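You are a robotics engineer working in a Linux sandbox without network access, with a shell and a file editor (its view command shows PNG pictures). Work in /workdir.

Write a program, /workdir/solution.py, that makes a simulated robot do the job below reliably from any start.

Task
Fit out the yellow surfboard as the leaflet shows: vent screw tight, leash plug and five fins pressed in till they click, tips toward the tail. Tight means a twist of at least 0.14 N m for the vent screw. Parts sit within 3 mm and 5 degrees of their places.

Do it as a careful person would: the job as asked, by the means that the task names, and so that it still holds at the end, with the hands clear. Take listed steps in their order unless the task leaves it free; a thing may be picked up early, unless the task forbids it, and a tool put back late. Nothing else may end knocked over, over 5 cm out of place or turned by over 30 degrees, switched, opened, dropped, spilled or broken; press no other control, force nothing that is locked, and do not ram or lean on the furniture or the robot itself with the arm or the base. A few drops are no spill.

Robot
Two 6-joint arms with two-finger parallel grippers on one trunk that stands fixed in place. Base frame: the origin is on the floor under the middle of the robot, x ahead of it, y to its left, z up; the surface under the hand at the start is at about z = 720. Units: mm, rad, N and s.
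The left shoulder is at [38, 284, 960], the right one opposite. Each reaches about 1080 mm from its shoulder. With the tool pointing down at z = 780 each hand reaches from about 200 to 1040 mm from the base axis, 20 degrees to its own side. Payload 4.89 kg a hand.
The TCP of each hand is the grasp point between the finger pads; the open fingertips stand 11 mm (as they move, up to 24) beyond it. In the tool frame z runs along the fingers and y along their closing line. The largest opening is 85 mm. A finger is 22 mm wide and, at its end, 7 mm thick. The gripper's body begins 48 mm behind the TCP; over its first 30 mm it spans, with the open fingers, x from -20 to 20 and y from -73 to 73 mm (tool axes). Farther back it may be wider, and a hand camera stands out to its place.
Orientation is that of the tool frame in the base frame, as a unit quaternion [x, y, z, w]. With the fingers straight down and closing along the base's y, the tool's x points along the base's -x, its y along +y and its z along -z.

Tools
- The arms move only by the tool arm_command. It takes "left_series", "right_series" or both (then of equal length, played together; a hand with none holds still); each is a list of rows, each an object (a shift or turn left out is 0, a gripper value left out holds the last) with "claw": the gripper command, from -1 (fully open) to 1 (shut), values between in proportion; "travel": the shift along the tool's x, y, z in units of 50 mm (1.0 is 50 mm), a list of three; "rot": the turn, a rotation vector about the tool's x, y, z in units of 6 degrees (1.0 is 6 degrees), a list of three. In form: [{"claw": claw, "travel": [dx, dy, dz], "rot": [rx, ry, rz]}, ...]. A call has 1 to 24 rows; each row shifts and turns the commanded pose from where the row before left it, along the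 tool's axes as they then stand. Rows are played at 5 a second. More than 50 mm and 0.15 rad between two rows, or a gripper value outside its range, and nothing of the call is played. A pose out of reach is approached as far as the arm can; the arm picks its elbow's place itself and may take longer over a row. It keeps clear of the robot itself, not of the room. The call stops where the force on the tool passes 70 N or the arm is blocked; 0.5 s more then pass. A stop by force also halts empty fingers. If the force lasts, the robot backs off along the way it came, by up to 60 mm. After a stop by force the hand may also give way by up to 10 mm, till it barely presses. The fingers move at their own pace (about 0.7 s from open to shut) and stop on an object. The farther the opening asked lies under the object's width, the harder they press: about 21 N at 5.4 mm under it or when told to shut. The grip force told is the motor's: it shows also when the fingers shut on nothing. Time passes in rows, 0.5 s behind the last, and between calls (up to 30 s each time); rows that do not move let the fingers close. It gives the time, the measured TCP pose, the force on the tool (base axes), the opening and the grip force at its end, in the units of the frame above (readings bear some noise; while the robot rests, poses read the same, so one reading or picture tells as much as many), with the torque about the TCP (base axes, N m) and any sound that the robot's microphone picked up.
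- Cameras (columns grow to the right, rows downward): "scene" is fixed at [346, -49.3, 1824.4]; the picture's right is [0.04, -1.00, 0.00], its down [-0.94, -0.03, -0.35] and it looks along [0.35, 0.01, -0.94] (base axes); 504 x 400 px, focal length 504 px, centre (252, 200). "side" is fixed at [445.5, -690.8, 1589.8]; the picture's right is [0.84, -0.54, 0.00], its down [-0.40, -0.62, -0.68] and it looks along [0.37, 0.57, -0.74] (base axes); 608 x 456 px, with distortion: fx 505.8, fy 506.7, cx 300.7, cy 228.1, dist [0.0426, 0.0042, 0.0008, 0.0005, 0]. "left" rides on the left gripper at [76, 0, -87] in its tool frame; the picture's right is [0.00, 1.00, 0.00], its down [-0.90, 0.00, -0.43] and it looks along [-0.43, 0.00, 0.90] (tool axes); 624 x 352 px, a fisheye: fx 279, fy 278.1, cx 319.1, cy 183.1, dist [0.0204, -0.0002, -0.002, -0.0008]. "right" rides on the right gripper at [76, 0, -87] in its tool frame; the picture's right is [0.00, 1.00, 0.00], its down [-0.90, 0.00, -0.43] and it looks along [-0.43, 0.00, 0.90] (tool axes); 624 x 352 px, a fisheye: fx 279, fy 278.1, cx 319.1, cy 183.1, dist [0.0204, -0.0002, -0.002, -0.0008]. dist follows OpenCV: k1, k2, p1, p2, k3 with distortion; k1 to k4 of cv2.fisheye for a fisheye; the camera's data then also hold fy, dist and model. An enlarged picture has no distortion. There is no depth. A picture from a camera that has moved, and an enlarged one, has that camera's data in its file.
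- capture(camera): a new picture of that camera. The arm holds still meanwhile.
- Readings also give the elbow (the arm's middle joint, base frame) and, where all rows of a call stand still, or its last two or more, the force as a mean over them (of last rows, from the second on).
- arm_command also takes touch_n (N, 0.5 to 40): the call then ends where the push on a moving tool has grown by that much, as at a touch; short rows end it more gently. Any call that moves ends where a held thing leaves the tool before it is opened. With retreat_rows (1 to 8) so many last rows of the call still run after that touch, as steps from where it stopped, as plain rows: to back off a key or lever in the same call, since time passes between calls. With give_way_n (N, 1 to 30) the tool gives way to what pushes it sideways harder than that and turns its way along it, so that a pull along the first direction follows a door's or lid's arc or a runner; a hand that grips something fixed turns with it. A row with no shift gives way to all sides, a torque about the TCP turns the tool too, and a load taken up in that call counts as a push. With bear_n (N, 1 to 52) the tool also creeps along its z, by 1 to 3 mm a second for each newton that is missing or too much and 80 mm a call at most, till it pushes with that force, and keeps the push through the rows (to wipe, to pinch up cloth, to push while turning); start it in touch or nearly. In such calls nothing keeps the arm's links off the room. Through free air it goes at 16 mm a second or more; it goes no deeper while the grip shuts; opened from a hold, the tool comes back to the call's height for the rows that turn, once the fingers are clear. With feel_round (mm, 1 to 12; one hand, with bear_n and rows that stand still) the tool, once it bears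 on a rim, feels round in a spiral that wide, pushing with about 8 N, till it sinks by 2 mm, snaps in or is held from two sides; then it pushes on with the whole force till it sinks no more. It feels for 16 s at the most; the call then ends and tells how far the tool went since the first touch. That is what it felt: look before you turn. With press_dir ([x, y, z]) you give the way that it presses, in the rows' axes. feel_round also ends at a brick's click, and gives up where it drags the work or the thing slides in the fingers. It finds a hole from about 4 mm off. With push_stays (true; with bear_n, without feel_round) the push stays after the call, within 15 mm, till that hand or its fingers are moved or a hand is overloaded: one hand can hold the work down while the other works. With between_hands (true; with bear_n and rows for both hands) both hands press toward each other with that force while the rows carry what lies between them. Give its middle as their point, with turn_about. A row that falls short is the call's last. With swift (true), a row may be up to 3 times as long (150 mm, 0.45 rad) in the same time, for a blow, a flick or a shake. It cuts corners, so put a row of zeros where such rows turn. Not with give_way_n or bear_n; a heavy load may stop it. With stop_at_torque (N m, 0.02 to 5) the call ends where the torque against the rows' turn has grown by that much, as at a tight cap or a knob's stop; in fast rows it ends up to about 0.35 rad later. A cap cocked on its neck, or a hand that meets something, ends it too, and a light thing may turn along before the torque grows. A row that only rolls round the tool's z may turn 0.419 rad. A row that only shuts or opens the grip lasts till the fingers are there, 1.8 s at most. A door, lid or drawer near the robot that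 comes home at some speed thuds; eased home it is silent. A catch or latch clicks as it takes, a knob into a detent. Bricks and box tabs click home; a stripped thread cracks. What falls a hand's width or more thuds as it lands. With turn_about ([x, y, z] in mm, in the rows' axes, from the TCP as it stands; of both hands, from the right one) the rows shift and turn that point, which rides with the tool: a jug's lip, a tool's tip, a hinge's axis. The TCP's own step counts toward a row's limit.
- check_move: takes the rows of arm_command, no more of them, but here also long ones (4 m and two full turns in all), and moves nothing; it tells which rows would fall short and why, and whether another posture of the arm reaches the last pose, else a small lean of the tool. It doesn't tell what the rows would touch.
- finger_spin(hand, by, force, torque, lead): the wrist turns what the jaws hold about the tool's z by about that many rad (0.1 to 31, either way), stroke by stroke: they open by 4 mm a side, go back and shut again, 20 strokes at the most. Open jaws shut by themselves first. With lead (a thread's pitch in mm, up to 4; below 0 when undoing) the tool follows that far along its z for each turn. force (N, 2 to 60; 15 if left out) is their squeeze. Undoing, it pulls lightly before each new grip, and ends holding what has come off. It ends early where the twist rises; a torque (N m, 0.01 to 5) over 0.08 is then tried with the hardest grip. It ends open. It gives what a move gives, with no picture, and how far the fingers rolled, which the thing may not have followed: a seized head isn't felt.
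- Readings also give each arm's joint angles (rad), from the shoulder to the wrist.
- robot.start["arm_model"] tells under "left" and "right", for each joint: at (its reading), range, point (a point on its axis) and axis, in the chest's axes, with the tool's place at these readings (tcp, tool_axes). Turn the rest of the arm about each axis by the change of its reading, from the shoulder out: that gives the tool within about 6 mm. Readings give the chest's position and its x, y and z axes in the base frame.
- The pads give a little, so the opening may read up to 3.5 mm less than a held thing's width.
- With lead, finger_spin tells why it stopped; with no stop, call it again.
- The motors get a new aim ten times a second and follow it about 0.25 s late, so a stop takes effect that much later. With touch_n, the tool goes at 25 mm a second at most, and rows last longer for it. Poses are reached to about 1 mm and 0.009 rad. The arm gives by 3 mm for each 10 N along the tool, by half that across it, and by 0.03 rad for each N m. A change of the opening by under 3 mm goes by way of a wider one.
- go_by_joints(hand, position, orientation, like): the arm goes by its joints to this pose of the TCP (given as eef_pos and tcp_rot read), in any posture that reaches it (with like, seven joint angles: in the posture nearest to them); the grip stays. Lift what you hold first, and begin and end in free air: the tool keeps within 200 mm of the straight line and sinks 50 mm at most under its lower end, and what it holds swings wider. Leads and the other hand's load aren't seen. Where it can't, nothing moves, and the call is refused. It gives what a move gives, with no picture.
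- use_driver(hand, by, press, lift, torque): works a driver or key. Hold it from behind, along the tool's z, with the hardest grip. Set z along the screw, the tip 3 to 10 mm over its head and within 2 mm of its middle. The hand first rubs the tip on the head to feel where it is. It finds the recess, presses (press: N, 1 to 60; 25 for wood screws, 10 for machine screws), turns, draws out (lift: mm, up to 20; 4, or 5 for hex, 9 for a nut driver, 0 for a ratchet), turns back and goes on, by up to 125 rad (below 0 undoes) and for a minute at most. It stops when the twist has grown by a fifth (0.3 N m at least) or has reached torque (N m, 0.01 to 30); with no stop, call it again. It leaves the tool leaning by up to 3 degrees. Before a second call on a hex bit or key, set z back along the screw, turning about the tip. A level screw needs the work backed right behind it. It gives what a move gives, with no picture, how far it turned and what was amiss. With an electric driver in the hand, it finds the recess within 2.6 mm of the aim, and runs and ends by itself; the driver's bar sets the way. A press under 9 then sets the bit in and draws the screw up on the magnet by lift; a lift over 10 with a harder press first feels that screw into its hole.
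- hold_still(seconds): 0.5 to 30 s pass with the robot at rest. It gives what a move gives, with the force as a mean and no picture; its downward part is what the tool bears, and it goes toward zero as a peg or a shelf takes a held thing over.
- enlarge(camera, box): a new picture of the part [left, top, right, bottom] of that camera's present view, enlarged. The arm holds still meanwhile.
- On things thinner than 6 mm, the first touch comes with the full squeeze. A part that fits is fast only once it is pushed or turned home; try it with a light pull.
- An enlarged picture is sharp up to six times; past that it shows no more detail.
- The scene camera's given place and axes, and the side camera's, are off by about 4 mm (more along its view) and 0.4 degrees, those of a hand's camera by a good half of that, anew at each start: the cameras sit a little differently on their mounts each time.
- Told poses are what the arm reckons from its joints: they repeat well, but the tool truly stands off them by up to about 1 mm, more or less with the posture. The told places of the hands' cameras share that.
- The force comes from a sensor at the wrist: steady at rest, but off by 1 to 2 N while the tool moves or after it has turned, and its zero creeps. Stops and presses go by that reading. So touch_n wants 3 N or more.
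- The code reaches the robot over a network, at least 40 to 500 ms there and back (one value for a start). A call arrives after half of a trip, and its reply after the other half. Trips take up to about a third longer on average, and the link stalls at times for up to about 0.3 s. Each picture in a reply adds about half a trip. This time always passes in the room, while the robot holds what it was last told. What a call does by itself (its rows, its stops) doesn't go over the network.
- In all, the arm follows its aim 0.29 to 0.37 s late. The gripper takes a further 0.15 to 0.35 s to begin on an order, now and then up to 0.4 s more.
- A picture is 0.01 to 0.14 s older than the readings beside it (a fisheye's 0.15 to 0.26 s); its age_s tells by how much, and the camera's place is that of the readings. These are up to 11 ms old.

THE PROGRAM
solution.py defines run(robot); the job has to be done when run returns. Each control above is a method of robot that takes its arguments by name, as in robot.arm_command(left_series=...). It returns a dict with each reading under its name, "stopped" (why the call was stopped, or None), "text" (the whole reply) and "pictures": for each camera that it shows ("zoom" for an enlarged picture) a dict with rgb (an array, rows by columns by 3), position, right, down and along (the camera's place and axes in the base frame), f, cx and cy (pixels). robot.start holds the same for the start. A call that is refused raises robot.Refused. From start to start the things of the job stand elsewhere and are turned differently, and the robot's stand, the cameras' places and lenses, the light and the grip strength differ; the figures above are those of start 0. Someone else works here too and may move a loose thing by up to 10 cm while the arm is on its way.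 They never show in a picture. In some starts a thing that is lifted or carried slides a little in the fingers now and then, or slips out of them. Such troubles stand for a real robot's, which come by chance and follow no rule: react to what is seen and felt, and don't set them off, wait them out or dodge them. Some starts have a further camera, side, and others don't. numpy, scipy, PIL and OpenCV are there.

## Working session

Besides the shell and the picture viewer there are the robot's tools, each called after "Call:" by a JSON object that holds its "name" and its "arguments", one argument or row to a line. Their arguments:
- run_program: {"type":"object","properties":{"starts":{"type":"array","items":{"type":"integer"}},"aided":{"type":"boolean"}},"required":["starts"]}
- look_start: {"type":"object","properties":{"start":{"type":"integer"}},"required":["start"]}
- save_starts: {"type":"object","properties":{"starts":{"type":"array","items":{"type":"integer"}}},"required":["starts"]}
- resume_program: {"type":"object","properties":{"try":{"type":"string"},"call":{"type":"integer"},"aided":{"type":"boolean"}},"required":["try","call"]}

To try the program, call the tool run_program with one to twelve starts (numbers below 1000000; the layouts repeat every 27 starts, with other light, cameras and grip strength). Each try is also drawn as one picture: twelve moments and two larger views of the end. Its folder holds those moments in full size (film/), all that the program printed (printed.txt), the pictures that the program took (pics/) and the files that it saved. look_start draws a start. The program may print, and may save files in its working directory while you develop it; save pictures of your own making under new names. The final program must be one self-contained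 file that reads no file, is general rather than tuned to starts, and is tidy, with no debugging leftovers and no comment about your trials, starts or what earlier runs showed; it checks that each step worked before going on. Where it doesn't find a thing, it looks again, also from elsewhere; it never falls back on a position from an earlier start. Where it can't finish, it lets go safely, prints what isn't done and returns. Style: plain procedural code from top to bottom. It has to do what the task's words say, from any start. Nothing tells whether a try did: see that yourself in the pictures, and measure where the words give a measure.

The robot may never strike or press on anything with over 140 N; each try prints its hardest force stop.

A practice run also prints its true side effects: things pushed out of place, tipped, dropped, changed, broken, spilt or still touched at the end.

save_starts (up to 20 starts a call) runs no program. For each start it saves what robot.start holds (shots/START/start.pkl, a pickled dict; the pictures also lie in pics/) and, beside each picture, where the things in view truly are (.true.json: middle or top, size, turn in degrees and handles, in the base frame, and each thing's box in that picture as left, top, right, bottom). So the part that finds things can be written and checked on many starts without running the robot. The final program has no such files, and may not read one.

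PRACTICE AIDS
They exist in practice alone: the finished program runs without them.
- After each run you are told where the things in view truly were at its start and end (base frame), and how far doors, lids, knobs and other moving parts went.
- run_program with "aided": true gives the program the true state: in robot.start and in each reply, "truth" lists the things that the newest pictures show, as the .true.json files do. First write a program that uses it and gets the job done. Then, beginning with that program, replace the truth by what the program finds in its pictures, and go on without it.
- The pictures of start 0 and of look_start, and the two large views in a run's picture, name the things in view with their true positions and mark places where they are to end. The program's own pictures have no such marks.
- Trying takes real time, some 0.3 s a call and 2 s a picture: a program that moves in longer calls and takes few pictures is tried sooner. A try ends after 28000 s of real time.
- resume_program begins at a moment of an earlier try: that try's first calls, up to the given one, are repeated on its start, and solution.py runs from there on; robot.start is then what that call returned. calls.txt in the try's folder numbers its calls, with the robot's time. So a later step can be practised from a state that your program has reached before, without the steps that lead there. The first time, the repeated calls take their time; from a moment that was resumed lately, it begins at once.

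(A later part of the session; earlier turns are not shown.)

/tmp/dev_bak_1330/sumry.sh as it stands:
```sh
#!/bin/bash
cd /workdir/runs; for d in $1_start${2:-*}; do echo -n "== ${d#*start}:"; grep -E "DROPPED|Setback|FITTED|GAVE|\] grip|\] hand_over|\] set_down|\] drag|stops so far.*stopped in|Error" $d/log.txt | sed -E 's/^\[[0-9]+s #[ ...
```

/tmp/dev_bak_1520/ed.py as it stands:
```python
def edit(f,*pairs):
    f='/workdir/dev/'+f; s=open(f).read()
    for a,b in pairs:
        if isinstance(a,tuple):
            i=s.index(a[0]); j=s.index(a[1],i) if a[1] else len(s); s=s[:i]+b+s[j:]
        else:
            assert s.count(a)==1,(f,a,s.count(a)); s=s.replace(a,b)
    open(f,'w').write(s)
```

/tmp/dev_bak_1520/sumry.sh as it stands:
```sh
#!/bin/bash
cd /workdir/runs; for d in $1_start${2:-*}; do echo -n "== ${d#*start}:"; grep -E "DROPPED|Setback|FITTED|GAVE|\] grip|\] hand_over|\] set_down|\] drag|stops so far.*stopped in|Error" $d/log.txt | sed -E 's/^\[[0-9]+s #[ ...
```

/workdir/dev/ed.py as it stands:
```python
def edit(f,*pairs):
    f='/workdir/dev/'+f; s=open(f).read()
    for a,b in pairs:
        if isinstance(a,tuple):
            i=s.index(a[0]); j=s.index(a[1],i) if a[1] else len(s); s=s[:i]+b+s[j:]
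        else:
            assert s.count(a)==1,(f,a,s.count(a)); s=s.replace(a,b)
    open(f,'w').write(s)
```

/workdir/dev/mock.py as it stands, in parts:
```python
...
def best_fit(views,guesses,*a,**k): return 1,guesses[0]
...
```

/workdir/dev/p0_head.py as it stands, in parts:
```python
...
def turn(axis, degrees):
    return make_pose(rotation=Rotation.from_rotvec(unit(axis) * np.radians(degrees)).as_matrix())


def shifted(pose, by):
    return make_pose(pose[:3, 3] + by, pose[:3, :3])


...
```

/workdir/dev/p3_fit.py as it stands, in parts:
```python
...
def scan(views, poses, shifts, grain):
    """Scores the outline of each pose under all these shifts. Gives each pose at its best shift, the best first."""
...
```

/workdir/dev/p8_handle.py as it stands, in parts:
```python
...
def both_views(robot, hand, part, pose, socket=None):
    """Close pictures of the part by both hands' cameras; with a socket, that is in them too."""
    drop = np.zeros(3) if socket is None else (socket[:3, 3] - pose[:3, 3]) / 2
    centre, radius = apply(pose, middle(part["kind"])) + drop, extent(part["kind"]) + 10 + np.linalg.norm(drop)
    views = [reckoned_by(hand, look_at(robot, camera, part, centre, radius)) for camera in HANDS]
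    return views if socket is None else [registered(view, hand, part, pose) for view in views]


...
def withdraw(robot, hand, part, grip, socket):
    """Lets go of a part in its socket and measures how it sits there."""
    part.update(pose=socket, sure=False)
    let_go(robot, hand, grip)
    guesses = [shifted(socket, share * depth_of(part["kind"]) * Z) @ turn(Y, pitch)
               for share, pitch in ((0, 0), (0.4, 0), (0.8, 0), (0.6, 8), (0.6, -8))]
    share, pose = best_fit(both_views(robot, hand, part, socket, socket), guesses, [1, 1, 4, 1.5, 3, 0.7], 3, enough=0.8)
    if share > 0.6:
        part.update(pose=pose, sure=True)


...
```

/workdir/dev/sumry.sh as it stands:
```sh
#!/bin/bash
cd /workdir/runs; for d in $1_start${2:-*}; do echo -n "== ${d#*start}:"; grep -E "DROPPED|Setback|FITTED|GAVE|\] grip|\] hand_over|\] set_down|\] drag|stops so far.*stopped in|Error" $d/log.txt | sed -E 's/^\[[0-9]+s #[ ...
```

```bash
cd /workdir/dev; python3 - <<'EOF'
from ed import edit
edit('p8_handle.py',
 (('''    guesses = [shifted(socket, share * depth_of''','''    if share > 0.6:
        part.update(pose=pose, sure=True)'''),
 '''    views = both_views(robot, hand, part, socket, socket)
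    slides = np.array(list(product(np.arange(-9, 10, 1.5), [0], np.arange(0, 16, 1.5)))) @ socket[:3, :3].T
    stuck = scan(views, [socket @ turn(Y, pitch) for pitch in range(-15, 16, 3)], slides, 1)
    share, pose = best_fit(views, [socket] + stuck[:3], [1, 1, 4, 1.5, 3, 0.7], 3, enough=0.8)
'''))
EOF
cat p4_move.py; sed -n '/FITTED 4/,/FITTED 5/p' ../runs/026_start122/log.txt | cut -c1-150 | grep -v " reg \| move " | head -60
```

```text
# ---------------------------------------------------------------- keeping clear of things

SPOKES = unit([spoke for spoke in product((-1, 0, 1), repeat=3) if any(spoke)])


def solid(*corner_sets):
    """A convex body, as planes that touch it from all sides and a ball round it."""
    corners = np.vstack(corner_sets)
    normals = np.vstack([np.unique(ConvexHull(corners).equations[:, :3].round(2), axis=0), SPOKES])
    normals, centre = unit(normals), (corners.min(0) + corners.max(0)) / 2
    return normals, (corners @ normals.T).max(0), centre, np.linalg.norm(corners - centre, axis=1).max()


def make_solids(kind):
    if kind in ROUNDS:
        return [solid(piece) for piece in SHAPES[kind]]
    return [solid(*SHAPES[kind][first:last]) for first, last in ((0, 1), (1, 4), (4, 8), (8, 12))]


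def make_filling(kind):
    """Balls that stand in for a part while it is carried."""
    if kind in ROUNDS:
        radius, height, shank, length = ROUNDS[kind]
        rims = [ring(radius - 4, 4, 10), ring(radius - 4, height - 4, 10), ring(shank - 4, 4 - length, 6)]
        return np.column_stack([np.vstack(rims), np.full(26, 4.0)])
    tab, height = FINS[kind]
    bars = [bar([4 - tab / 2, 0, 4 - TAB_DEPTH], [tab / 2 - 4, 0, 4 - TAB_DEPTH], 4, 2.5)]
    for z in np.linspace(4, height - 2, 8):
        front, rear = blade_edges(kind, z)
        bars.append(bar([min(front + 4, rear - 4), 0, z], [rear - 4, 0, z], 4, 3))
    return np.vstack(bars)


SOLIDS = {kind: make_solids(kind) for kind in SHAPES}
SOLIDS["board"] = [solid(BOARD_OUTLINE, BOARD_OUTLINE - 31 * Z, plate(800, 300, TABLE_Z - DECK_Z) - 750 * X),
                   solid(*STRAP, *(piece + 10 * Z for piece in STRAP))]
SOLIDS["holder"] = [solid(plate(*HOLDER_SIZE, 0), plate(*HOLDER_SIZE, TABLE_Z - HOLDER_TOP))]
SOLIDS["leaflet"] = [solid(sheet([-8, 305], [-220, 220]) - 8 * X, [[200, -220, 0], [200, 220, 0]])]
FILLINGS = {kind: make_filling(kind) for kind in SHAPES}


def things(but=None):
    """Name and pose of all that stands on the table, as far as it is known."""
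    fixed = [(name, world[name]) for name in ("board", "holder", "leaflet") if world.get(name) is not None]
    return fixed + [(part["kind"], part["pose"]) for part in world["parts"] if part["pose"] is not None and part is not but]


def clearance(balls, among, least=60.0):
    """The smallest distance of the balls from the table and from these things, up to a limit."""
    least = min(least, (balls[:, 2] - balls[:, 3]).min() - TABLE_Z)
    for name, pose in among:
        local = (balls[:, :3] - pose[:3, 3]) @ pose[:3, :3]
        for normals, offsets, centre, radius in SOLIDS[name]:
            near = ((local - centre) ** 2).sum(1) < (balls[:, 3] + radius + max(least, 0)) ** 2
            if near.any():
                least = min(least, ((local[near] @ normals.T - offsets).max(1) - balls[near, 3]).min())
    return least


def between(balls, others):
    return (cdist(balls[:, :3], others[:, :3]) - balls[:, 3:] - others[:, 3]).min()


def body(hand, pose, width, load=None):
    """Balls of the arm, the hand and its load (kind, pose in the hand); None where the arm cannot take the pose."""
    joints = joints_for(hand, pose)
    if joints is None:
        return None
    balls, corners = placed(pose, hand_balls(round(width))), arm_frames(hand, joints)[1]
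    if between(balls, bar(corners[2], corners[3], 50)) < 30:
        return None
    return np.vstack([balls, arm_balls(corners)] + ([placed(pose @ load[1], FILLINGS[load[0]])] if load else []))


def load_of(hand):
    part = world["holds"][hand]
    return (part["kind"], inverse(part["grip"]["pose"])) if part else None


def held_pose(hand):
    return tool_pose(hand) @ load_of(hand)[1]


def body_now(hand, with_load=True):
    balls = [hand_now(hand), arm_balls(arm_frames(hand, arm_joints(hand))[1])]
    if with_load and load_of(hand):
        balls.append(placed(held_pose(hand), FILLINGS[load_of(hand)[0]]))
    return np.vstack(balls)


def room(hand, pose, width, among, load=None, other=None):
    """How much room the arm has in this pose among these things and the other arm's balls."""
    balls = body(hand, pose, width, load)
    if balls is None:
        return -np.inf
    return clearance(balls, among, 60.0 if other is None else min(60.0, between(balls, other)))


# ---------------------------------------------------------------- moving

def pointing_down(position, camera_azimuth):
    return frame(position, -Z, np.cross(-Z, heading(camera_azimuth)))


LEVERS = np.array([800, 700, 550, 300, 250, 90])  # about how far the hand moves for one rad of each joint
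PARKED = {hand: pointing_down([480, 560 * SIDE[hand], 1050], 180) for hand in HANDS}


def exits(hand, pose):
    """The pose itself, and places to which the hand may draw back from it before it swings away."""
    inward = unit((arm_base(hand) - pose[:3, 3]) * [1, 1, 0])
    ways = (0 * Z, 35 * Z, 70 * Z, -70 * pose[:3, 2], 120 * Z, 100 * Z + 70 * inward, 200 * Z + 50 * inward,
            240 * Z + 180 * inward)
    return [shifted(pose, way) for way in ways]


def detours(hand, start, goal):
    """Endless postures round about the straight swing between two postures, with the tool in front of the robot."""
    draw = np.random.default_rng(0)
    while True:
        joints = start + draw.uniform() * (goal - start) + draw.normal(size=6) * [0.35, 0.3, 0.4, 0.6, 0.5, 0.8]
        pose = arm_frames(hand, joints)[0]
        x, y, z = pose[:3, 3]
        if np.all((joints > JOINT_LOW) & (joints < JOINT_HIGH)) and 330 < x < 1100 and abs(y) < 750 and z < 1350:
            yield pose


def shortest_way(lengths, first, last, passable, patience):
    """The stops on the shortest way whose legs are passable, or None. first and last: the cost to begin or end at each stop."""
    to_go = last
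    for _ in range(3):
        to_go = np.minimum(last, (lengths + to_go).min(1))
    queue, reached = sorted((first[k] + to_go[k], first[k], [k]) for k in np.flatnonzero(first + to_go < np.inf)), set()
    while queue and patience:
        _, cost, way = heappop(queue)
        if way[-1] in reached:
            continue
        patience -= 1
        if len(way) == 1 or passable(*way[-2:]):
            if last[way[-1]] < np.inf:
                return way
            reached.add(way[-1])
            for k in np.flatnonzero(lengths[way[-1]] + to_go < np.inf):
                heappush(queue, (cost + lengths[way[-1], k] + to_go[k], cost + lengths[way[-1], k], way + [k]))
    return None


def route(hand, goal, width):
    """A clear path for the hand from where it is to the goal, or None."""
    among, load, other = things(), load_of(hand), body_now(OTHER[hand])
    start, step = commanded[hand], 32 if load else 44

    def free(poses, needed):
        return all(room(hand, pose, width, among, load, other) >= needed for pose in poses)

    def ways_out(end):
        here = room(hand, end, width, among, load, other)
        return [out for out in exits(hand, end) if free([out], margin) and free(line(end, out, 15), min(margin, here) - 2)]

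    def passable(one, another):
        swing = postures[another] - postures[one]
        count = int(np.abs(swing) @ LEVERS / min(step, 2 * margin)) + 2
        shares = sorted(np.arange(1, count) / count, key=lambda share: (round(share * count) % 4, abs(share - 0.5)))
        return free((arm_frames(hand, postures[one] + share * swing)[0] for share in shares), margin)

    def leg(one, another):
        return line(one, another, step) + [another] if apart(one, another)[0] > 1 else []

    for margin, extra in product((18, 9) if load else (30, 15, 6), (0, 60)):
        outs, intos = ways_out(start), ways_out(goal)
        if not outs or not intos:
            continue
        spare = islice(detours(hand, joints_for(hand, outs[0]), joints_for(hand, intos[0])), 12 * extra)
        poses = outs + intos + list(islice((pose for pose in spare if free([pose], margin + 10)), extra))
        postures = np.array([joints_for(hand, pose) for pose in poses])
        first, last = np.full((2, len(poses)), np.inf)
        first[:len(outs)] = [apart(start, out)[0] for out in outs]
        last[len(outs):len(outs + intos)] = [apart(goal, into)[0] for into in intos]
        way = shortest_way(300 * cdist(postures, postures, "chebyshev") + 30, first, last, passable, 1000)
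        if way:
            swings = [joint_line(hand, postures[one], postures[another], step) + [poses[another]] for one, another in zip(way, way[1:])]
            return leg(start, poses[way[0]]) + sum(swings, []) + leg(poses[way[-1]], goal)
    return None


def check_hold(hand):
    """Raises Trouble if the part that the hand held has left it."""
    part = world["holds"][hand]
    if part and gap(hand) < 1.5:
        world["holds"][hand] = None
        part.update(pose=None, sure=False, near=tool_pose(hand)[:3, 3])
        raise Trouble(f"the {part['kind']} left the fingers")


def move(robot, hand, path, width=None, **options):
    """Moves one hand. Gives True if a touch that was asked for ended the move; other stops are Trouble."""
    stopped = follow(robot, {hand: path}, None if width is None else {hand: width}, **options)
    if stopped and "left the tool" in stopped:
        set_fingers(robot, hand, 0)
    for each in HANDS:
        check_hold(each)
    if stopped and not options:
        raise Trouble(f"the {hand} hand was stopped: {stopped}")
    return bool(stopped)


def glide(robot, hand, goal, step=20.0, width=None):
    """Moves straight through free air."""
    move(robot, hand, line(commanded[hand], goal, step) + [goal], width)
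    arrive(robot, hand)


def arrive(robot, hand):
    """Brings the commanded pose in line with the measured one; a hand that is held up stops pushing."""
    shift, twist = difference(commanded[hand], tool_pose(hand))
    if np.linalg.norm(shift) > 8:
        if np.linalg.norm(force(hand)) > 10:
            move(robot, hand, line(commanded[hand], tool_pose(hand), 20))
        raise Trouble(f"the {hand} hand fell short")
    commanded[hand] = make_pose(commanded[hand][:3, 3] + 0.6 * shift,
                                Rotation.from_rotvec(0.6 * twist).as_matrix() @ commanded[hand][:3, :3])


def travel(robot, hand, goal, width=None):
    """Takes the hand to a pose along a clear path; the other arm makes way if it has to."""
    if width is not None and width < gap(hand) - 3:
        set_fingers(robot, hand, width)
    widest, other = max(gap(hand), width or 0), OTHER[hand]
    there = body(hand, goal, widest, load_of(hand))
    if there is None:
        raise Trouble(f"the {hand} hand cannot get there")
    yields = not world["holds"][other] and not parked(other) and goal is not PARKED[hand]
    path = None if between(there, body_now(other)) < (25 if yields else 3) else route(hand, goal, widest)
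    if path is None and yields:
        park(robot, other)
        path = route(hand, goal, widest)
    if path is None:
        raise Trouble(f"no clear way for the {hand} hand")
    move(robot, hand, path, width)
    arrive(robot, hand)


def parked(hand):
    return apart(tool_pose(hand), PARKED[hand])[0] < 10


def park(robot, hand):
    if not parked(hand):
        travel(robot, hand, PARKED[hand])
[555s #176] == FITTED 4
[555s #176] -- step 5 large fin real 889s
[555s #176] grip large fin left faces w6 cost 0.8 tilt 15 at [2.8, 0.0, 45.6] 2.2s
[568s #179]   confirm v034_confirm share 0.82 [0.9, 1.7, -1.3] 
[576s #183]   holds left  F[-0.0, 0.0, -2.0] gap 6.1 30.1N clicks 4
[576s #183] -- step 5 large fin real 912s
[576s #183] insert left large fin
Setback: the large fin left the fingers.
[582s #185] -- step 5 large fin real 921s
[587s #187]   candidates scene large fin [[820.0, 220.0, 800.0]] 
[595s #191]   fit v035_measure share 0.89 [840.7, 226.0, 786.1] yaw-94 tilt90.6 vs guess [-4.5, 3.1, 5.6] [-0.1, -4.2, 3.5] 0.2s 
[595s #191]   fit v036_measure share 0.89 [840.7, 226.0, 786.0] yaw-94 tilt90.5 vs guess [0.0, 0.0, 0.5] [0.1, -0.5, -0.0] 0.2s 
[595s #191]   relay [('l', 'edges', [15.0, 63.0]), ('r', 'faces', [3.0, 6.0]), ('l', 'faces', [3.0, 46.0])] 3.9s
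[595s #191] grip large fin left edges w53 cost 3.6 tilt 1 at [15.1, 8.2, 62.9] 4.2s
[609s #194]   confirm v037_confirm share 0.97 [0.2, -0.3, -0.1] 
[620s #200]   holds left  F[0.0, -0.0, -1.0] gap 57.0 31.9N clicks 4
[620s #200] -- step 5 large fin real 974s
[620s #200] hand_over left large fin
[620s #200]   relay [('l', 'edges', [15.0, 63.0]), ('r', 'faces', [3.0, 6.0]), ('l', 'faces', [3.0, 46.0])] 3.6s
[636s #203]   watch from [-46.0, -259.0, 92.0] 0.7s
[636s #205]   fit v038_sight share 0.89 [726.0, 93.3, 890.8] yaw50 tilt68.6 vs guess [2.0, 0.2, 2.1] [0.6, -1.0, 0.3] 0.1s 
[636s #205]   relay [('l', 'edges', [16.0, 60.0]), ('r', 'faces', [3.0, 6.0]), ('l', 'faces', [3.0, 46.0])] 4.3s
[649s #209]   confirm v039_confirm share 0.92 [-0.3, 1.0, 0.8] 
[655s #212]   holds right  F[-0.0, -1.0, -0.0] gap 7.0 31.3N clicks 4
[658s #214] -- step 5 large fin real 1035s
[658s #214] hand_over right large fin
[658s #214]   relay [('r', 'faces', [3.0, 6.0]), ('l', 'faces', [3.0, 46.0])] 3.3s
[675s #217]   watch from [-264.0, 1.0, 96.0] 1.0s
[675s #219]   fit v040_sight share 0.88 [751.7, 56.7, 881.8] yaw88 tilt54.6 vs guess [0.5, 0.4, -0.6] [0.1, -0.7, -0.9] 0.1s 
[675s #219]   relay [('r', 'faces', [2.0, 6.0]), ('l', 'faces', [3.0, 46.0])] 3.5s
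[692s #224]   confirm v041_confirm share 0.68 [-0.6, -0.3, 0.4] 
[698s #227]   holds left  F[-0.0, 0.0, 1.0] gap 6.1 30.6N clicks 4
[701s #229] -- step 5 large fin real 1118s
[701s #229] insert left large fin
[715s #232]   watch from [-238.0, -87.0, 114.0] 0.5s
[715s #234]   fit v042_sight share 0.64 [924.2, 269.8, 815.5] yaw-90 tilt1.2 vs guess [-0.2, 0.3, -0.1] [-0.3, 1.0, 0.3] 0.2s 
[715s #234]   fit v043_sight share 0.64 [924.2, 269.8, 815.5] yaw-90 tilt1.2 vs guess [-0.2, 0.3, -0.1] [-0.3, 1.0, 0.3] 1.0s 
[720s #237]   fit v044_sight share 0.77 [925.6, 269.7, 805.9] yaw-92 tilt0.4 vs guess [0.1, 0.1, -0.1] [0.1, 0.3, -1.8] 0.1s 
[723s #238]   lined up left off [-0.2, 0.8, 16.8] F[-0.0, 1.0, 1.0] gap 6.1 30.9N clicks 4
Setback: the large fin does not find its socket.
[733s #241] -- step 5 large fin real 1189s
[733s #241] insert left large fin
[738s #243]   watch from [-238.0, -87.0, 114.0] 0.8s
[738s #245]   fit v045_sight share 0.23 [925.7, 267.6, 814.9] yaw-91 tilt3.6 vs guess [0.2, -2.1, -1.2] [-3.4, -0.1, -0.4] 0.1s 
[738s #245]   fit v046_sight share 0.88 [925.8, 264.4, 817.7] yaw-91 tilt8.6 vs guess [0.2, -5.3, 1.6] [-8.4, -0.2, -0.5] 1.0s 
[743s #248]   fit v047_sight share 0.82 [924.7, 269.9, 806.1] yaw-90 tilt0.4 vs guess [0.2, -0.2, 0.2] [0.1, 0.1, -0.0] 0.1s 
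[746s #249]   lined up left off [0.1, 1.2, 17.3] F[0.0, 0.0, -1.0] gap 6.1 30.1N clicks 4
[758s #256]   fit v048_withdraw share 0.88 [925.3, 269.7, 780.4] yaw-89 tilt1.1 vs guess [0.1, 0.4, -1.5] [-0.9, -0.5, 0.9] 0.1s 
[758s #256] -- step 5 large fin real 1244s
[758s #256] == FITTED 5
```

```bash
cd /workdir/dev; ./mk log; python3 -m pyflakes /workdir/solution.py 2>&1 | head -5; timeout 500 python3 mock.py 5 2>&1 | tail -3 | cut -c1-300
```

```text
2154 solution.py
python3.13: No module named pyflakes
5 OK 282s cpu34 L:axial c0.1 | R:axial c0.1 | L: c1.3 | L: c0.9 | L: c1.1 | L: c0.8 | L: c0.7 |
```

Call:
{"name": "run_program", "arguments": {
  "starts": [132,133,134,135,136,137,138,139,140,141,142,143]
}}

```text
start 132: the program ran to its end; ended at 662 s after 230 calls; force stops 0; side effects: none; picture: runs/027_start132/film.png
truly, at the start (base frame, mm): large fin middle [808.0, -10.0, 786.0], turned -83.0 degrees; large fin middle [759.0, -16.0, 786.0], turned -83.0 degrees; medium fin middle [709.0, -22.0, 777.0], turned -83.0 degrees; medium fin middle [659.0, -28.0, 777.0], turned -83.0 degrees; small fin middle [609.0, -33.0, 765.0], turned -83.0 degrees; leash plug middle [885.0, 22.0, 732.0], turned 160.0 degrees; vent screw middle [723.0, -201.0, 732.0], turned 79.0 degrees; fin holder middle [711.0, -42.0, 731.0], turned -83.0 degrees
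truly, at the end (base frame, mm): large fin middle [635.0, 315.0, 826.0], turned -90.0 degrees; large fin middle [925.0, 315.0, 826.0], turned -90.0 degrees; medium fin middle [682.0, 191.0, 818.0], turned -90.0 degrees; medium fin middle [878.0, 191.0, 818.0], turned -90.0 degrees; small fin middle [780.0, 162.0, 805.0], turned -90.0 degrees; leash plug middle [780.0, 82.0, 781.0], turned 91.0 degrees; vent screw middle [780.0, 320.0, 783.0], turned -173.0 degrees
RESULT [1, 1, 1, 1, 1, 1, 1] real 1091

start 133: the program ran to its end; ended at 697 s after 234 calls; force stops 0; side effects: none; picture: runs/027_start133/film.png
truly, at the start (base frame, mm): large fin middle [866.0, -127.0, 786.0], turned -101.0 degrees; large fin middle [816.0, -118.0, 786.0], turned -101.0 degrees; medium fin middle [767.0, -108.0, 777.0], turned -101.0 degrees; medium fin middle [718.0, -99.0, 777.0], turned -101.0 degrees; small fin middle [669.0, -88.0, 765.0], turned -101.0 degrees; leash plug middle [745.0, 23.0, 733.0], turned 16.0 degrees; vent screw middle [589.0, -82.0, 732.0], turned -25.0 degrees; fin holder middle [764.0, -128.0, 731.0], turned -101.0 degrees
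truly, at the end (base frame, mm): large fin middle [635.0, 315.0, 826.0], turned -90.0 degrees; large fin middle [925.0, 315.0, 826.0], turned -90.0 degrees; medium fin middle [682.0, 191.0, 818.0], turned -90.0 degrees; medium fin middle [878.0, 191.0, 818.0], turned -90.0 degrees; small fin middle [780.0, 162.0, 805.0], turned -90.0 degrees; leash plug middle [780.0, 82.0, 781.0], turned 90.0 degrees; vent screw middle [780.0, 320.0, 783.0], turned 29.0 degrees
RESULT [1, 1, 1, 1, 1, 1, 1] real 1071

start 134: the program ran to its end; ended at 749 s after 258 calls; force stops 0; side effects: none; picture: runs/027_start134/film.png
truly, at the start (base frame, mm): large fin middle [809.0, -76.0, 786.0], turned -91.0 degrees; large fin middle [759.0, -75.0, 786.0], turned -91.0 degrees; medium fin middle [709.0, -74.0, 777.0], turned -91.0 degrees; medium fin middle [659.0, -73.0, 777.0], turned -91.0 degrees; small fin middle [609.0, -72.0, 765.0], turned -91.0 degrees; leash plug middle [717.0, -268.0, 732.0], turned -177.0 degrees; vent screw middle [877.0, -39.0, 732.0], turned 168.0 degrees; fin holder middle [709.0, -95.0, 731.0], turned -91.0 degrees
truly, at the end (base frame, mm): large fin middle [585.0, 315.0, 826.0], turned -90.0 degrees; large fin middle [875.0, 315.0, 826.0], turned -90.0 degrees; medium fin middle [632.0, 191.0, 818.0], turned -90.0 degrees; medium fin middle [828.0, 191.0, 818.0], turned -90.0 degrees; small fin middle [730.0, 162.0, 805.0], turned -90.0 degrees; leash plug middle [730.0, 82.0, 780.0], turned -91.0 degrees; vent screw middle [730.0, 320.0, 783.0], turned -144.0 degrees; wind scoop middle [651.0, -849.0, 775.0], turned 90.0 degrees
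RESULT [1, 1, 1, 1, 1, 1, 1] real 1175

start 135: the program ran to its end; ended at 952 s after 341 calls; force stops 0; side effects: none; picture: runs/027_start135/film.png
truly, at the start (base frame, mm): large fin middle [840.0, -179.0, 786.0], turned -92.0 degrees; large fin middle [790.0, -177.0, 786.0], turned -92.0 degrees; medium fin middle [740.0, -175.0, 777.0], turned -92.0 degrees; medium fin middle [690.0, -174.0, 777.0], turned -92.0 degrees; small fin middle [640.0, -171.0, 765.0], turned -92.0 degrees; leash plug middle [637.0, -351.0, 732.0], turned -138.0 degrees; vent screw middle [946.0, -121.0, 732.0], turned 180.0 degrees; fin holder middle [740.0, -196.0, 731.0], turned -92.0 degrees
truly, at the end (base frame, mm): large fin middle [635.0, 215.0, 826.0], turned -90.0 degrees; large fin middle [925.0, 215.0, 826.0], turned -91.0 degrees; medium fin middle [682.0, 91.0, 818.0], turned -90.0 degrees; medium fin middle [878.0, 91.0, 818.0], turned -90.0 degrees; small fin middle [780.0, 62.0, 805.0], turned -90.0 degrees; leash plug middle [780.0, -18.0, 780.0], turned -90.0 degrees; vent screw middle [780.0, 220.0, 783.0], turned 156.0 degrees
RESULT [1, 1, 1, 1, 1, 1, 1] real 1446

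start 136: the program ran to its end; ended at 662 s after 236 calls; force stops 0; side effects: none; picture: runs/027_start136/film.png
truly, at the start (base frame, mm): large fin middle [825.0, -103.0, 786.0], turned -95.0 degrees; large fin middle [775.0, -99.0, 786.0], turned -95.0 degrees; medium fin middle [725.0, -94.0, 777.0], turned -95.0 degrees; medium fin middle [675.0, -90.0, 777.0], turned -95.0 degrees; small fin middle [625.0, -84.0, 765.0], turned -95.0 degrees; leash plug middle [617.0, 48.0, 732.0], turned -71.0 degrees; vent screw middle [934.0, -127.0, 732.0], turned -52.0 degrees; fin holder middle [723.0, -114.0, 731.0], turned -95.0 degrees
truly, at the end (base frame, mm): large fin middle [635.0, 315.0, 826.0], turned -90.0 degrees; large fin middle [925.0, 315.0, 826.0], turned -90.0 degrees; medium fin middle [682.0, 191.0, 818.0], turned -90.0 degrees; medium fin middle [878.0, 191.0, 818.0], turned -90.0 degrees; small fin middle [780.0, 162.0, 805.0], turned -90.0 degrees; leash plug middle [780.0, 82.0, 780.0], turned -90.0 degrees; vent screw middle [780.0, 320.0, 783.0], turned -47.0 degrees
RESULT [1, 1, 1, 1, 1, 1, 1] real 1042

start 137: the program ran to its end; ended at 706 s after 258 calls; force stops 0; side effects: none; picture: runs/027_start137/film.png
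truly, at the start (base frame, mm): large fin middle [815.0, -163.0, 786.0], turned -97.0 degrees; large fin middle [766.0, -157.0, 786.0], turned -97.0 degrees; medium fin middle [716.0, -150.0, 777.0], turned -97.0 degrees; medium fin middle [667.0, -143.0, 777.0], turned -97.0 degrees; small fin middle [617.0, -136.0, 765.0], turned -97.0 degrees; leash plug middle [617.0, 55.0, 732.0], turned -109.0 degrees; vent screw middle [888.0, -135.0, 732.0], turned -132.0 degrees; fin holder middle [714.0, -170.0, 731.0], turned -97.0 degrees
truly, at the end (base frame, mm): large fin middle [635.0, 265.0, 826.0], turned -90.0 degrees; large fin middle [925.0, 265.0, 826.0], turned -90.0 degrees; medium fin middle [682.0, 141.0, 818.0], turned -90.0 degrees; medium fin middle [878.0, 141.0, 818.0], turned -90.0 degrees; small fin middle [780.0, 112.0, 805.0], turned -90.0 degrees; leash plug middle [780.0, 32.0, 781.0], turned -90.0 degrees; vent screw middle [780.0, 270.0, 783.0], turned 37.0 degrees
RESULT [1, 1, 1, 1, 1, 1, 1] real 1123

start 138: the program ran to its end; ended at 781 s after 256 calls; force stops 0; side effects: none; picture: runs/027_start138/film.png
truly, at the start (base frame, mm): large fin middle [886.0, -60.0, 786.0], turned -92.0 degrees; large fin middle [837.0, -58.0, 786.0], turned -92.0 degrees; medium fin middle [787.0, -56.0, 777.0], turned -92.0 degrees; medium fin middle [737.0, -54.0, 777.0], turned -92.0 degrees; small fin middle [687.0, -52.0, 765.0], turned -92.0 degrees; leash plug middle [599.0, -8.0, 732.0], turned -52.0 degrees; vent screw middle [889.0, -260.0, 732.0], turned 68.0 degrees; fin holder middle [786.0, -76.0, 731.0], turned -92.0 degrees
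truly, at the end (base frame, mm): large fin middle [635.0, 315.0, 826.0], turned -90.0 degrees; large fin middle [925.0, 315.0, 826.0], turned -90.0 degrees; medium fin middle [682.0, 191.0, 818.0], turned -90.0 degrees; medium fin middle [878.0, 191.0, 818.0], turned -90.0 degrees; small fin middle [780.0, 162.0, 805.0], turned -90.0 degrees; leash plug middle [780.0, 82.0, 781.0], turned -90.0 degrees; vent screw middle [780.0, 320.0, 783.0], turned 122.0 degrees
RESULT [1, 1, 1, 1, 1, 1, 1] real 1268

start 139: the program ran to its end; ended at 654 s after 239 calls; force stops 0; side effects: none; picture: runs/027_start139/film.png
truly, at the start (base frame, mm): large fin middle [951.0, -96.0, 786.0], turned -95.0 degrees; large fin middle [901.0, -92.0, 786.0], turned -95.0 degrees; medium fin middle [851.0, -87.0, 777.0], turned -95.0 degrees; medium fin middle [801.0, -83.0, 777.0], turned -95.0 degrees; small fin middle [751.0, -78.0, 765.0], turned -95.0 degrees; leash plug middle [633.0, -224.0, 732.0], turned 35.0 degrees; vent screw middle [689.0, -313.0, 732.0], turned -39.0 degrees
truly, at the end (base frame, mm): large fin middle [635.0, 265.0, 826.0], turned -90.0 degrees; large fin middle [925.0, 265.0, 826.0], turned -90.0 degrees; medium fin middle [682.0, 141.0, 818.0], turned -90.0 degrees; medium fin middle [878.0, 141.0, 818.0], turned -90.0 degrees; small fin middle [780.0, 112.0, 805.0], turned -90.0 degrees; leash plug middle [780.0, 32.0, 780.0], turned -90.0 degrees; vent screw middle [780.0, 270.0, 783.0], turned -91.0 degrees
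RESULT [1, 1, 1, 1, 1, 1, 1] real 1043

start 140: the program ran to its end; ended at 712 s after 267 calls; force stops 0; side effects: none; picture: runs/027_start140/film.png
truly, at the start (base frame, mm): large fin middle [894.0, 1.0, 786.0], turned -92.0 degrees; large fin middle [844.0, 3.0, 786.0], turned -92.0 degrees; medium fin middle [794.0, 5.0, 777.0], turned -92.0 degrees; medium fin middle [744.0, 7.0, 777.0], turned -92.0 degrees; small fin middle [694.0, 9.0, 765.0], turned -92.0 degrees; leash plug middle [636.0, -203.0, 732.0], turned 81.0 degrees; vent screw middle [627.0, 68.0, 732.0], turned 122.0 degrees; fin holder middle [793.0, -16.0, 731.0], turned -92.0 degrees
truly, at the end (base frame, mm): large fin middle [585.0, 365.0, 826.0], turned -90.0 degrees; large fin middle [875.0, 365.0, 826.0], turned -90.0 degrees; medium fin middle [632.0, 241.0, 818.0], turned -90.0 degrees; medium fin middle [828.0, 241.0, 818.0], turned -90.0 degrees; small fin middle [730.0, 212.0, 805.0], turned -90.0 degrees; leash plug middle [730.0, 132.0, 781.0], turned 90.0 degrees; vent screw middle [730.0, 370.0, 783.0], turned 1.0 degrees; wind scoop middle [651.0, -799.0, 775.0], turned 90.0 degrees; wind scoop middle [726.0, -799.0, 775.0], turned 90.0 degrees
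RESULT [1, 1, 1, 1, 1, 1, 1] real 1153

start 141: the program ran to its end; ended at 635 s after 230 calls; force stops 0; side effects: none; picture: runs/027_start141/film.png
truly, at the start (base frame, mm): large fin middle [931.0, -128.0, 786.0], turned -97.0 degrees; large fin middle [882.0, -123.0, 786.0], turned -97.0 degrees; medium fin middle [832.0, -116.0, 777.0], turned -97.0 degrees; medium fin middle [782.0, -110.0, 777.0], turned -97.0 degrees; small fin middle [733.0, -103.0, 765.0], turned -97.0 degrees; leash plug middle [651.0, -129.0, 732.0], turned 84.0 degrees; vent screw middle [551.0, -241.0, 732.0], turned -28.0 degrees; fin holder middle [830.0, -137.0, 731.0], turned -97.0 degrees
truly, at the end (base frame, mm): large fin middle [585.0, 315.0, 826.0], turned -90.0 degrees; large fin middle [875.0, 315.0, 826.0], turned -90.0 degrees; medium fin middle [632.0, 191.0, 818.0], turned -90.0 degrees; medium fin middle [828.0, 191.0, 818.0], turned -90.0 degrees; small fin middle [730.0, 162.0, 805.0], turned -90.0 degrees; leash plug middle [730.0, 82.0, 781.0], turned 90.0 degrees; vent screw middle [730.0, 320.0, 783.0], turned 89.0 degrees; wind scoop middle [651.0, -849.0, 775.0], turned 90.0 degrees
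RESULT [1, 1, 1, 1, 1, 1, 1] real 1077

start 142: the program ran to its end; ended at 613 s after 219 calls; force stops 0; side effects: none; picture: runs/027_start142/film.png
truly, at the start (base frame, mm): large fin middle [928.0, -127.0, 786.0], turned -90.0 degrees; large fin middle [878.0, -126.0, 786.0], turned -90.0 degrees; medium fin middle [828.0, -125.0, 777.0], turned -90.0 degrees; medium fin middle [778.0, -125.0, 777.0], turned -90.0 degrees; small fin middle [728.0, -123.0, 765.0], turned -90.0 degrees; leash plug middle [803.0, -295.0, 732.0], turned -16.0 degrees; vent screw middle [674.0, -168.0, 732.0], turned -153.0 degrees
truly, at the end (base frame, mm): large fin middle [685.0, 265.0, 826.0], turned -90.0 degrees; large fin middle [975.0, 265.0, 826.0], turned -90.0 degrees; medium fin middle [732.0, 141.0, 818.0], turned -90.0 degrees; medium fin middle [928.0, 141.0, 818.0], turned -90.0 degrees; small fin middle [830.0, 112.0, 805.0], turned -90.0 degrees; leash plug middle [830.0, 32.0, 780.0], turned -90.0 degrees; vent screw middle [830.0, 270.0, 783.0], turned 28.0 degrees
RESULT [1, 1, 1, 1, 1, 1, 1] real 1017

start 143: the program ran to its end; ended at 696 s after 255 calls; force stops 0; side effects: none; picture: runs/027_start143/film.png
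truly, at the start (base frame, mm): large fin middle [834.0, -54.0, 786.0], turned -77.0 degrees; large fin middle [785.0, -64.0, 786.0], turned -78.0 degrees; medium fin middle [736.0, -73.0, 777.0], turned -78.0 degrees; medium fin middle [687.0, -84.0, 777.0], turned -78.0 degrees; small fin middle [638.0, -94.0, 765.0], turned -78.0 degrees; leash plug middle [681.0, -333.0, 732.0], turned 122.0 degrees; vent screw middle [950.0, -175.0, 732.0], turned 70.0 degrees; fin holder middle [740.0, -94.0, 731.0], turned -78.0 degrees
truly, at the end (base frame, mm): large fin middle [635.0, 265.0, 826.0], turned -90.0 degrees; large fin middle [925.0, 265.0, 826.0], turned -90.0 degrees; medium fin middle [682.0, 141.0, 818.0], turned -90.0 degrees; medium fin middle [878.0, 141.0, 818.0], turned -90.0 degrees; small fin middle [780.0, 112.0, 805.0], turned -90.0 degrees; leash plug middle [780.0, 32.0, 780.0], turned 90.0 degrees; vent screw middle [780.0, 270.0, 783.0], turned 4.0 degrees; fin holder middle [741.0, -94.0, 731.0], turned -78.0 degrees
RESULT [1, 1, 1, 1, 1, 1, 1] real 1201
```

```bash
cd /workdir/dev; ./sumry.sh 027; python3 t29.py 027; grep -h "spin" ../runs/027_start13[25]/log.txt | cut -c1-420
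```

```text
== 132: L =0 R lean 15 -1 7 0 w32 !is not where it was seen. L =1 L =2 L =3 L =4 L =5 L =6
== 133: L =0 L lean 45 -1 7 0 w32 SD L =1 L =2 L =3 L =4 L =5 R =6
== 134: R SD L =0 R !fingers missed the. R =1 L =2 L =3 L =4 L =5 L =6
== 135: R lean 15 -1 7 0 w27 SD L LOST !L hand was stopped: stopped in row 1 (left hand): held thing left tool; commanded pose is now measured one. L lean 60 -1 4 0 w27 SD L LOST L lean 60 1 4 0 w27 SD L LOST L =0 R LOST R lean 180 1 4 0 w32 HO =1 L =2 L =3 L =4 L =5 R =6
== 136: R lean 15 -1 7 0 w27 SD L =0 R =1 L =2 L =3 L =4 L =5 L =6
== 137: R !fingers missed the. R SD L =0 R =1 L =2 L =3 L =4 L =5 R =6
== 138: R SD L =0 R =1 L =2 L =3 L =4 L !does not find its socket. =5 L =6
== 139: R SD L =0 R =1 L =2 L =3 R =4 L =5 R =6
== 140: L LOST !L hand was stopped: stopped in row 1 (left hand): held thing left tool; commanded pose is now measured one. R lean 45 -1 7 0 w27 SD L =0 R =1 L =2 L =3 L !does not find its socket. =4 L =5 L =6
== 141: L =0 R =1 L =2 L =3 R =4 L =5 R !does not find its socket. =6
== 142: L =0 R =1 L =2 L =3 L =4 L =5 R =6
== 143: R lean 15 -1 7 0 w27 SD LOST R lean 90 -1 4 -7 w27 HO SD !other hand cannot take the. R lean 60 -1 4 0 w27 SD L =0 R =1 L =2 L =3 L =4 L =5 R =6 3x !no clear way for R hand.
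('plug', 1, 'l') n 3 feel 0 noclick 0 aim [0.1 0. ] end [ 0.27 -0.03] [0.25 0.24] seen [ 0.07  0.07 -0.93] [0.17 0.12 0.17]
('plug', 1, 'r') n 9 feel 0 noclick 0 aim [-0.07  0.03] end [0.23 0.13] [0.12 0.34] seen [ 0.02 -0.06 -1.14] [0.28 0.34 0.16]
('small', 2, 'l') n 12 feel 0 noclick 0 aim [0.11 0.27] end [0.17 0.22] [0.18 0.18] seen [0.13 0.47 0.07] [0.22 0.08 0.16]
('med', 3, 'l') n 12 feel 5 noclick 0 aim [-0.09  0.55] end [-0.21  0.31] [0.44 0.2 ] seen [-0.17  0.34 -0.18] [0.32 0.18 0.26]
('med', 4, 'l') n 11 feel 2 noclick 0 aim [-0.04  0.72] end [0.05 0.1 ] [0.51 0.42] seen [-0.29  0.34  0.1 ] [0.31 0.1  0.2 ]
('med', 4, 'r') n 2 feel 1 noclick 0 aim [0.   0.35] end [ 0.15 -0.9 ] [0.15 0.3 ] seen [-0.25 -0.05 -0.6 ] [0.05 0.05 0.3 ]
('large', 5, 'l') n 13 feel 10 noclick 1 aim [-0.04  0.75] end [0.06 0.67] [0.77 0.51] seen [-0.04  0.42 -0.35] [0.34 0.12 0.2 ]
('large', 6, 'l') n 5 feel 2 noclick 0 aim [-0.02  0.72] end [0.3  1.24] [0.4  0.45] seen [ 0.28  0.42 -0.72] [0.38 0.13 0.23]
('large', 6, 'r') n 8 feel 7 noclick 1 aim [0.25 0.76] end [0.21 0.97] [1.2  0.85] seen [ 0.13  0.44 -0.53] [0.55 0.25 0.71]
027_start138 5 l [ 0.2  1.  17.3] [ 0.2  0.9 13.5]
027_start141 6 r [ 0.5  0.4 17.4] [-0.1  0.7 13.2]
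plug [(6, 1), (7, 1), (8, 9), (9, 1)]
    touch 12 aim [-0.02  0.02] [0.29 0.23] end [0.24 0.09]
small [(0, 10), (1, 2)]
    clean 12 aim [0.11 0.27] [0.21 0.25] end [0.17 0.22]
med [(-1, 1), (0, 9), (1, 3), (2, 3), (3, 1), (6, 1), (12, 1), (13, 2), (14, 3), (16, 1)]
    touch 8 aim [-0.19  0.69] [0.25 0.27] end [-0.07  0.13]
    clean 17 aim [0.   0.57] [0.3  0.29] end [-0.06  0.12]
large [(0, 3), (1, 3), (4, 1), (7, 1), (11, 4), (12, 1), (13, 5), (14, 7), (15, 1)]
    touch 19 aim [0.   0.75] [0.36 0.31] end [0.04 0.91]
    clean 7 aim [0.2  0.76] [0.22 0.23] end [0.44 0.79]
[206s #60]   spin off [0.4, 1.6, 3.0] F[2.0, -1.0, 0.0] gap 40.8 0.0N clicks 0 ['fingers rolled: 18.326', 'strokes: 7']
[270s #61]   spin off [0.8, 1.4, -1.3] F[2.0, -1.0, 0.0] gap 40.8 0.0N clicks 0 ['fingers rolled: 15.708', 'strokes: 6']
[305s #62]   spin off [-2.5, -0.2, -1.9] F[0.0, 0.0, -0.0] gap 40.8 0.0N clicks 0 ['fingers rolled: 3.159', 'strokes: 4', 'stopped: the twist at the wrist rose to the torque asked for']
[432s #150]   spin off [-1.6, 0.9, 4.0] F[4.0, -2.0, 9.0] gap 41.5 0.1N clicks 0 ['fingers rolled: 18.5', 'strokes: 7']
[499s #151]   spin off [-1.0, 1.0, 0.5] F[3.0, -2.0, 9.0] gap 40.8 0.0N clicks 0 ['fingers rolled: 15.708', 'strokes: 6']
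[534s #152]   spin off [0.7, 0.9, -0.4] F[-0.0, -1.0, -2.0] gap 40.8 0.0N clicks 0 ['fingers rolled: 3.159', 'strokes: 4', 'stopped: the twist at the wrist rose to the torque asked for']
```

```bash
cd /workdir/runs; sed -n '/FITTED 6/,$p' 027_start143/log.txt | cut -c1-200; echo; sed -n '/step 0/,/FITTED 0/p' 027_start135/log.txt | grep -v " reg \|fit v.*measure\|candidates\|-- step" | cut -c1-180 | head -64
```

```text
[691s #254] == FITTED 6
[696s #255]   route right [480.0, -560.0, 1050.0] yaw180 tilt180.0 None 7.9s
Setback: no clear way for the right hand.
[696s #255]   route right [480.0, -560.0, 1050.0] yaw180 tilt180.0 None 10.0s
Setback: no clear way for the right hand.
[696s #255]   route right [480.0, -560.0, 1050.0] yaw180 tilt180.0 None 7.7s
Setback: no clear way for the right hand.
The board is fitted out.
[696s #255] END real 1201

[81s #36] grip vent screw right lean 15 -1 7 0 w27 cost 1.1 tilt 15 at [0.3, -1.1, 11.4] 2.1s
[91s #39]   confirm v006_confirm share 0.86 [0.1, -0.3, 0.1] 
[96s #41]    move right 5   F[0.0, 0.0, 0.0] gap 39.1 0.2N clicks 0 
[99s #43]    move right 9   F[0.0, 0.0, -1.0] gap 28.1 35.8N clicks 0 
[99s #43]   holds right  F[0.0, 0.0, -1.0] gap 28.1 35.8N clicks 0
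[99s #43] set_down right vent screw
[106s #45]    move right 4 STOP  F[0.0, -0.0, 1.0] gap 28.1 35.8N clicks 0 
[123s #52] grip vent screw left axial w27 cost 0.1 tilt 0 at [0.0, 0.0, 14.7] 0.1s
[132s #55]   confirm v009_confirm share 0.97 [0.3, -0.1, -0.1] 
[136s #57]    move left 5   F[-1.0, -0.0, 0.0] gap 43.2 0.1N clicks 0 
[140s #59]    move left 9   F[0.0, 0.0, -1.0] gap 27.1 35.9N clicks 0 
[140s #59]   holds left  F[0.0, 0.0, -1.0] gap 27.1 35.9N clicks 0
[140s #59] insert left vent screw
Setback: the vent screw left the fingers.
[146s #61]    move left  STOP  F[-3.0, 1.0, -10.0] gap 0.0 28.5N clicks 0 ['stopped in row 1 (left hand): the held thing left the tool; the commanded pose is now the measured one']
Setback: the left hand was stopped: stopped in row 1 (left hand): the held thing left the tool; the commanded pose is now the measured one.
[160s #68] grip vent screw left lean 60 -1 4 0 w27 cost 1.6 tilt 30 at [-6.5, 0.0, 10.8] 5.2s
[179s #72]   confirm v012_confirm share 0.89 [-0.0, 0.1, 0.0] 
[183s #74]    move left 5   F[0.0, 0.0, -0.0] gap 40.1 0.0N clicks 0 
[187s #76]    move left 9   F[-0.0, -0.0, -1.0] gap 28.1 36.0N clicks 0 
[187s #76]   holds left  F[-0.0, -0.0, -1.0] gap 28.1 36.0N clicks 0
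[187s #76] set_down left vent screw
[197s #79]    move left 4 STOP  F[0.0, -1.0, 1.0] gap 27.6 35.8N clicks 0 
[208s #85] grip vent screw left axial w27 cost 0.1 tilt 0 at [0.0, 0.0, 14.7] 0.9s
[220s #89]   confirm v015_confirm share 0.97 [-0.2, -0.1, 0.0] 
[225s #91]    move left 5   F[0.0, 0.0, 0.0] gap 43.2 0.1N clicks 0 
[229s #93]    move left 9   F[-1.0, 0.0, -0.0] gap 27.1 35.8N clicks 0 
[229s #93]   holds left  F[-1.0, 0.0, -0.0] gap 27.1 35.8N clicks 0
[229s #93] insert left vent screw
[233s #94]    move left  STOP  F[-3.0, 0.0, -8.0] gap 0.0 26.5N clicks 0 ['stopped in row 14 (left hand): the held thing left the tool; the commanded pose is now the measured one']
Setback: the vent screw left the fingers.
[248s #101] grip vent screw left lean 60 1 4 0 w27 cost 1.6 tilt 30 at [-6.5, 0.0, 10.8] 3.0s
[258s #104]   confirm v018_confirm share 0.97 [-0.2, -0.2, 0.4] 
[262s #106]    move left 5   F[-0.0, 0.0, -0.0] gap 40.1 0.1N clicks 0 
[266s #108]    move left 9   F[0.0, 0.0, -1.0] gap 28.1 35.7N clicks 0 
[266s #108]   holds left  F[0.0, 0.0, -1.0] gap 28.1 35.7N clicks 0
[266s #108] set_down left vent screw
[277s #111]    move left 4 STOP  F[1.0, -0.0, 1.0] gap 28.1 36.1N clicks 0 
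[286s #117] grip vent screw left axial w27 cost 0.1 tilt 0 at [0.0, 0.0, 14.7] 0.5s
[299s #121]   confirm v021_confirm share 0.97 [-0.1, 0.5, -0.1] 
[303s #123]    move left 5   F[1.0, -0.0, 0.0] gap 43.7 0.1N clicks 0 
[307s #125]    move left 9   F[-0.0, -0.0, -1.0] gap 28.1 36.0N clicks 0 
[307s #125]   holds left  F[-0.0, -0.0, -1.0] gap 28.1 36.0N clicks 0
[307s #125] insert left vent screw
[310s #126]    move left  STOP  F[-0.0, 0.0, -2.0] gap 0.0 26.5N clicks 0 ['stopped in row 10 (left hand): the held thing left the tool; the commanded pose is now the measured one'
Setback: the vent screw left the fingers.
[325s #133] grip vent screw left axial w27 cost 0.1 tilt 0 at [0.0, 0.0, 14.7] 1.9s
[336s #136]   confirm v024_confirm share 0.97 [-0.2, 0.2, -0.1] 
[339s #138]    move left 5   F[0.0, -0.0, 0.0] gap 43.2 0.1N clicks 0 
[343s #140]    move left 9   F[0.0, 0.0, -1.0] gap 27.6 35.2N clicks 0 
[343s #140]   holds left  F[0.0, 0.0, -1.0] gap 27.6 35.2N clicks 0
[343s #140] insert left vent screw
[355s #142]   watch from [45.0, -252.0, 117.0] 1.0s
[355s #144]   fit v025_sight share 0.80 [781.3, 218.5, 811.8] yaw-0 tilt2.6 vs guess [0.8, -0.6, -1.8] [0.0, 2.5, -0.0] 0.1s 
[357s #147]   fit v026_sight share 0.81 [780.5, 219.2, 803.9] yaw-0 tilt4.1 vs guess [0.0, 0.3, 0.2] [0.1, -3.9, -0.0] 0.1s 
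[360s #148]   lined up left off [0.1, 0.2, 14.1] F[-4.0, 2.0, -9.0] gap 27.6 35.3N clicks 0
[362s #149]    move left 4 STOP off [-0.1, 0.5, 7.9] F[1.0, -1.0, 0.0] gap 27.6 36.3N clicks 0 
[432s #150]   spin off [-1.6, 0.9, 4.0] F[4.0, -2.0, 9.0] gap 41.5 0.1N clicks 0 ['fingers rolled: 18.5', 'strokes: 7']
[499s #151]   spin off [-1.0, 1.0, 0.5] F[3.0, -2.0, 9.0] gap 40.8 0.0N clicks 0 ['fingers rolled: 15.708', 'strokes: 6']
[534s #152]   spin off [0.7, 0.9, -0.4] F[-0.0, -1.0, -2.0] gap 40.8 0.0N clicks 0 ['fingers rolled: 3.159', 'strokes: 4', 'stopped: the twist at the wrist rose to the torque asked
[538s #156]   fit v027_withdraw share 0.91 [781.0, 219.3, 781.5] yaw-0 tilt2.6 vs guess [0.4, 0.1, -0.9] [0.1, -2.6, -0.0] 0.1s 
[538s #156] == FITTED 0
```

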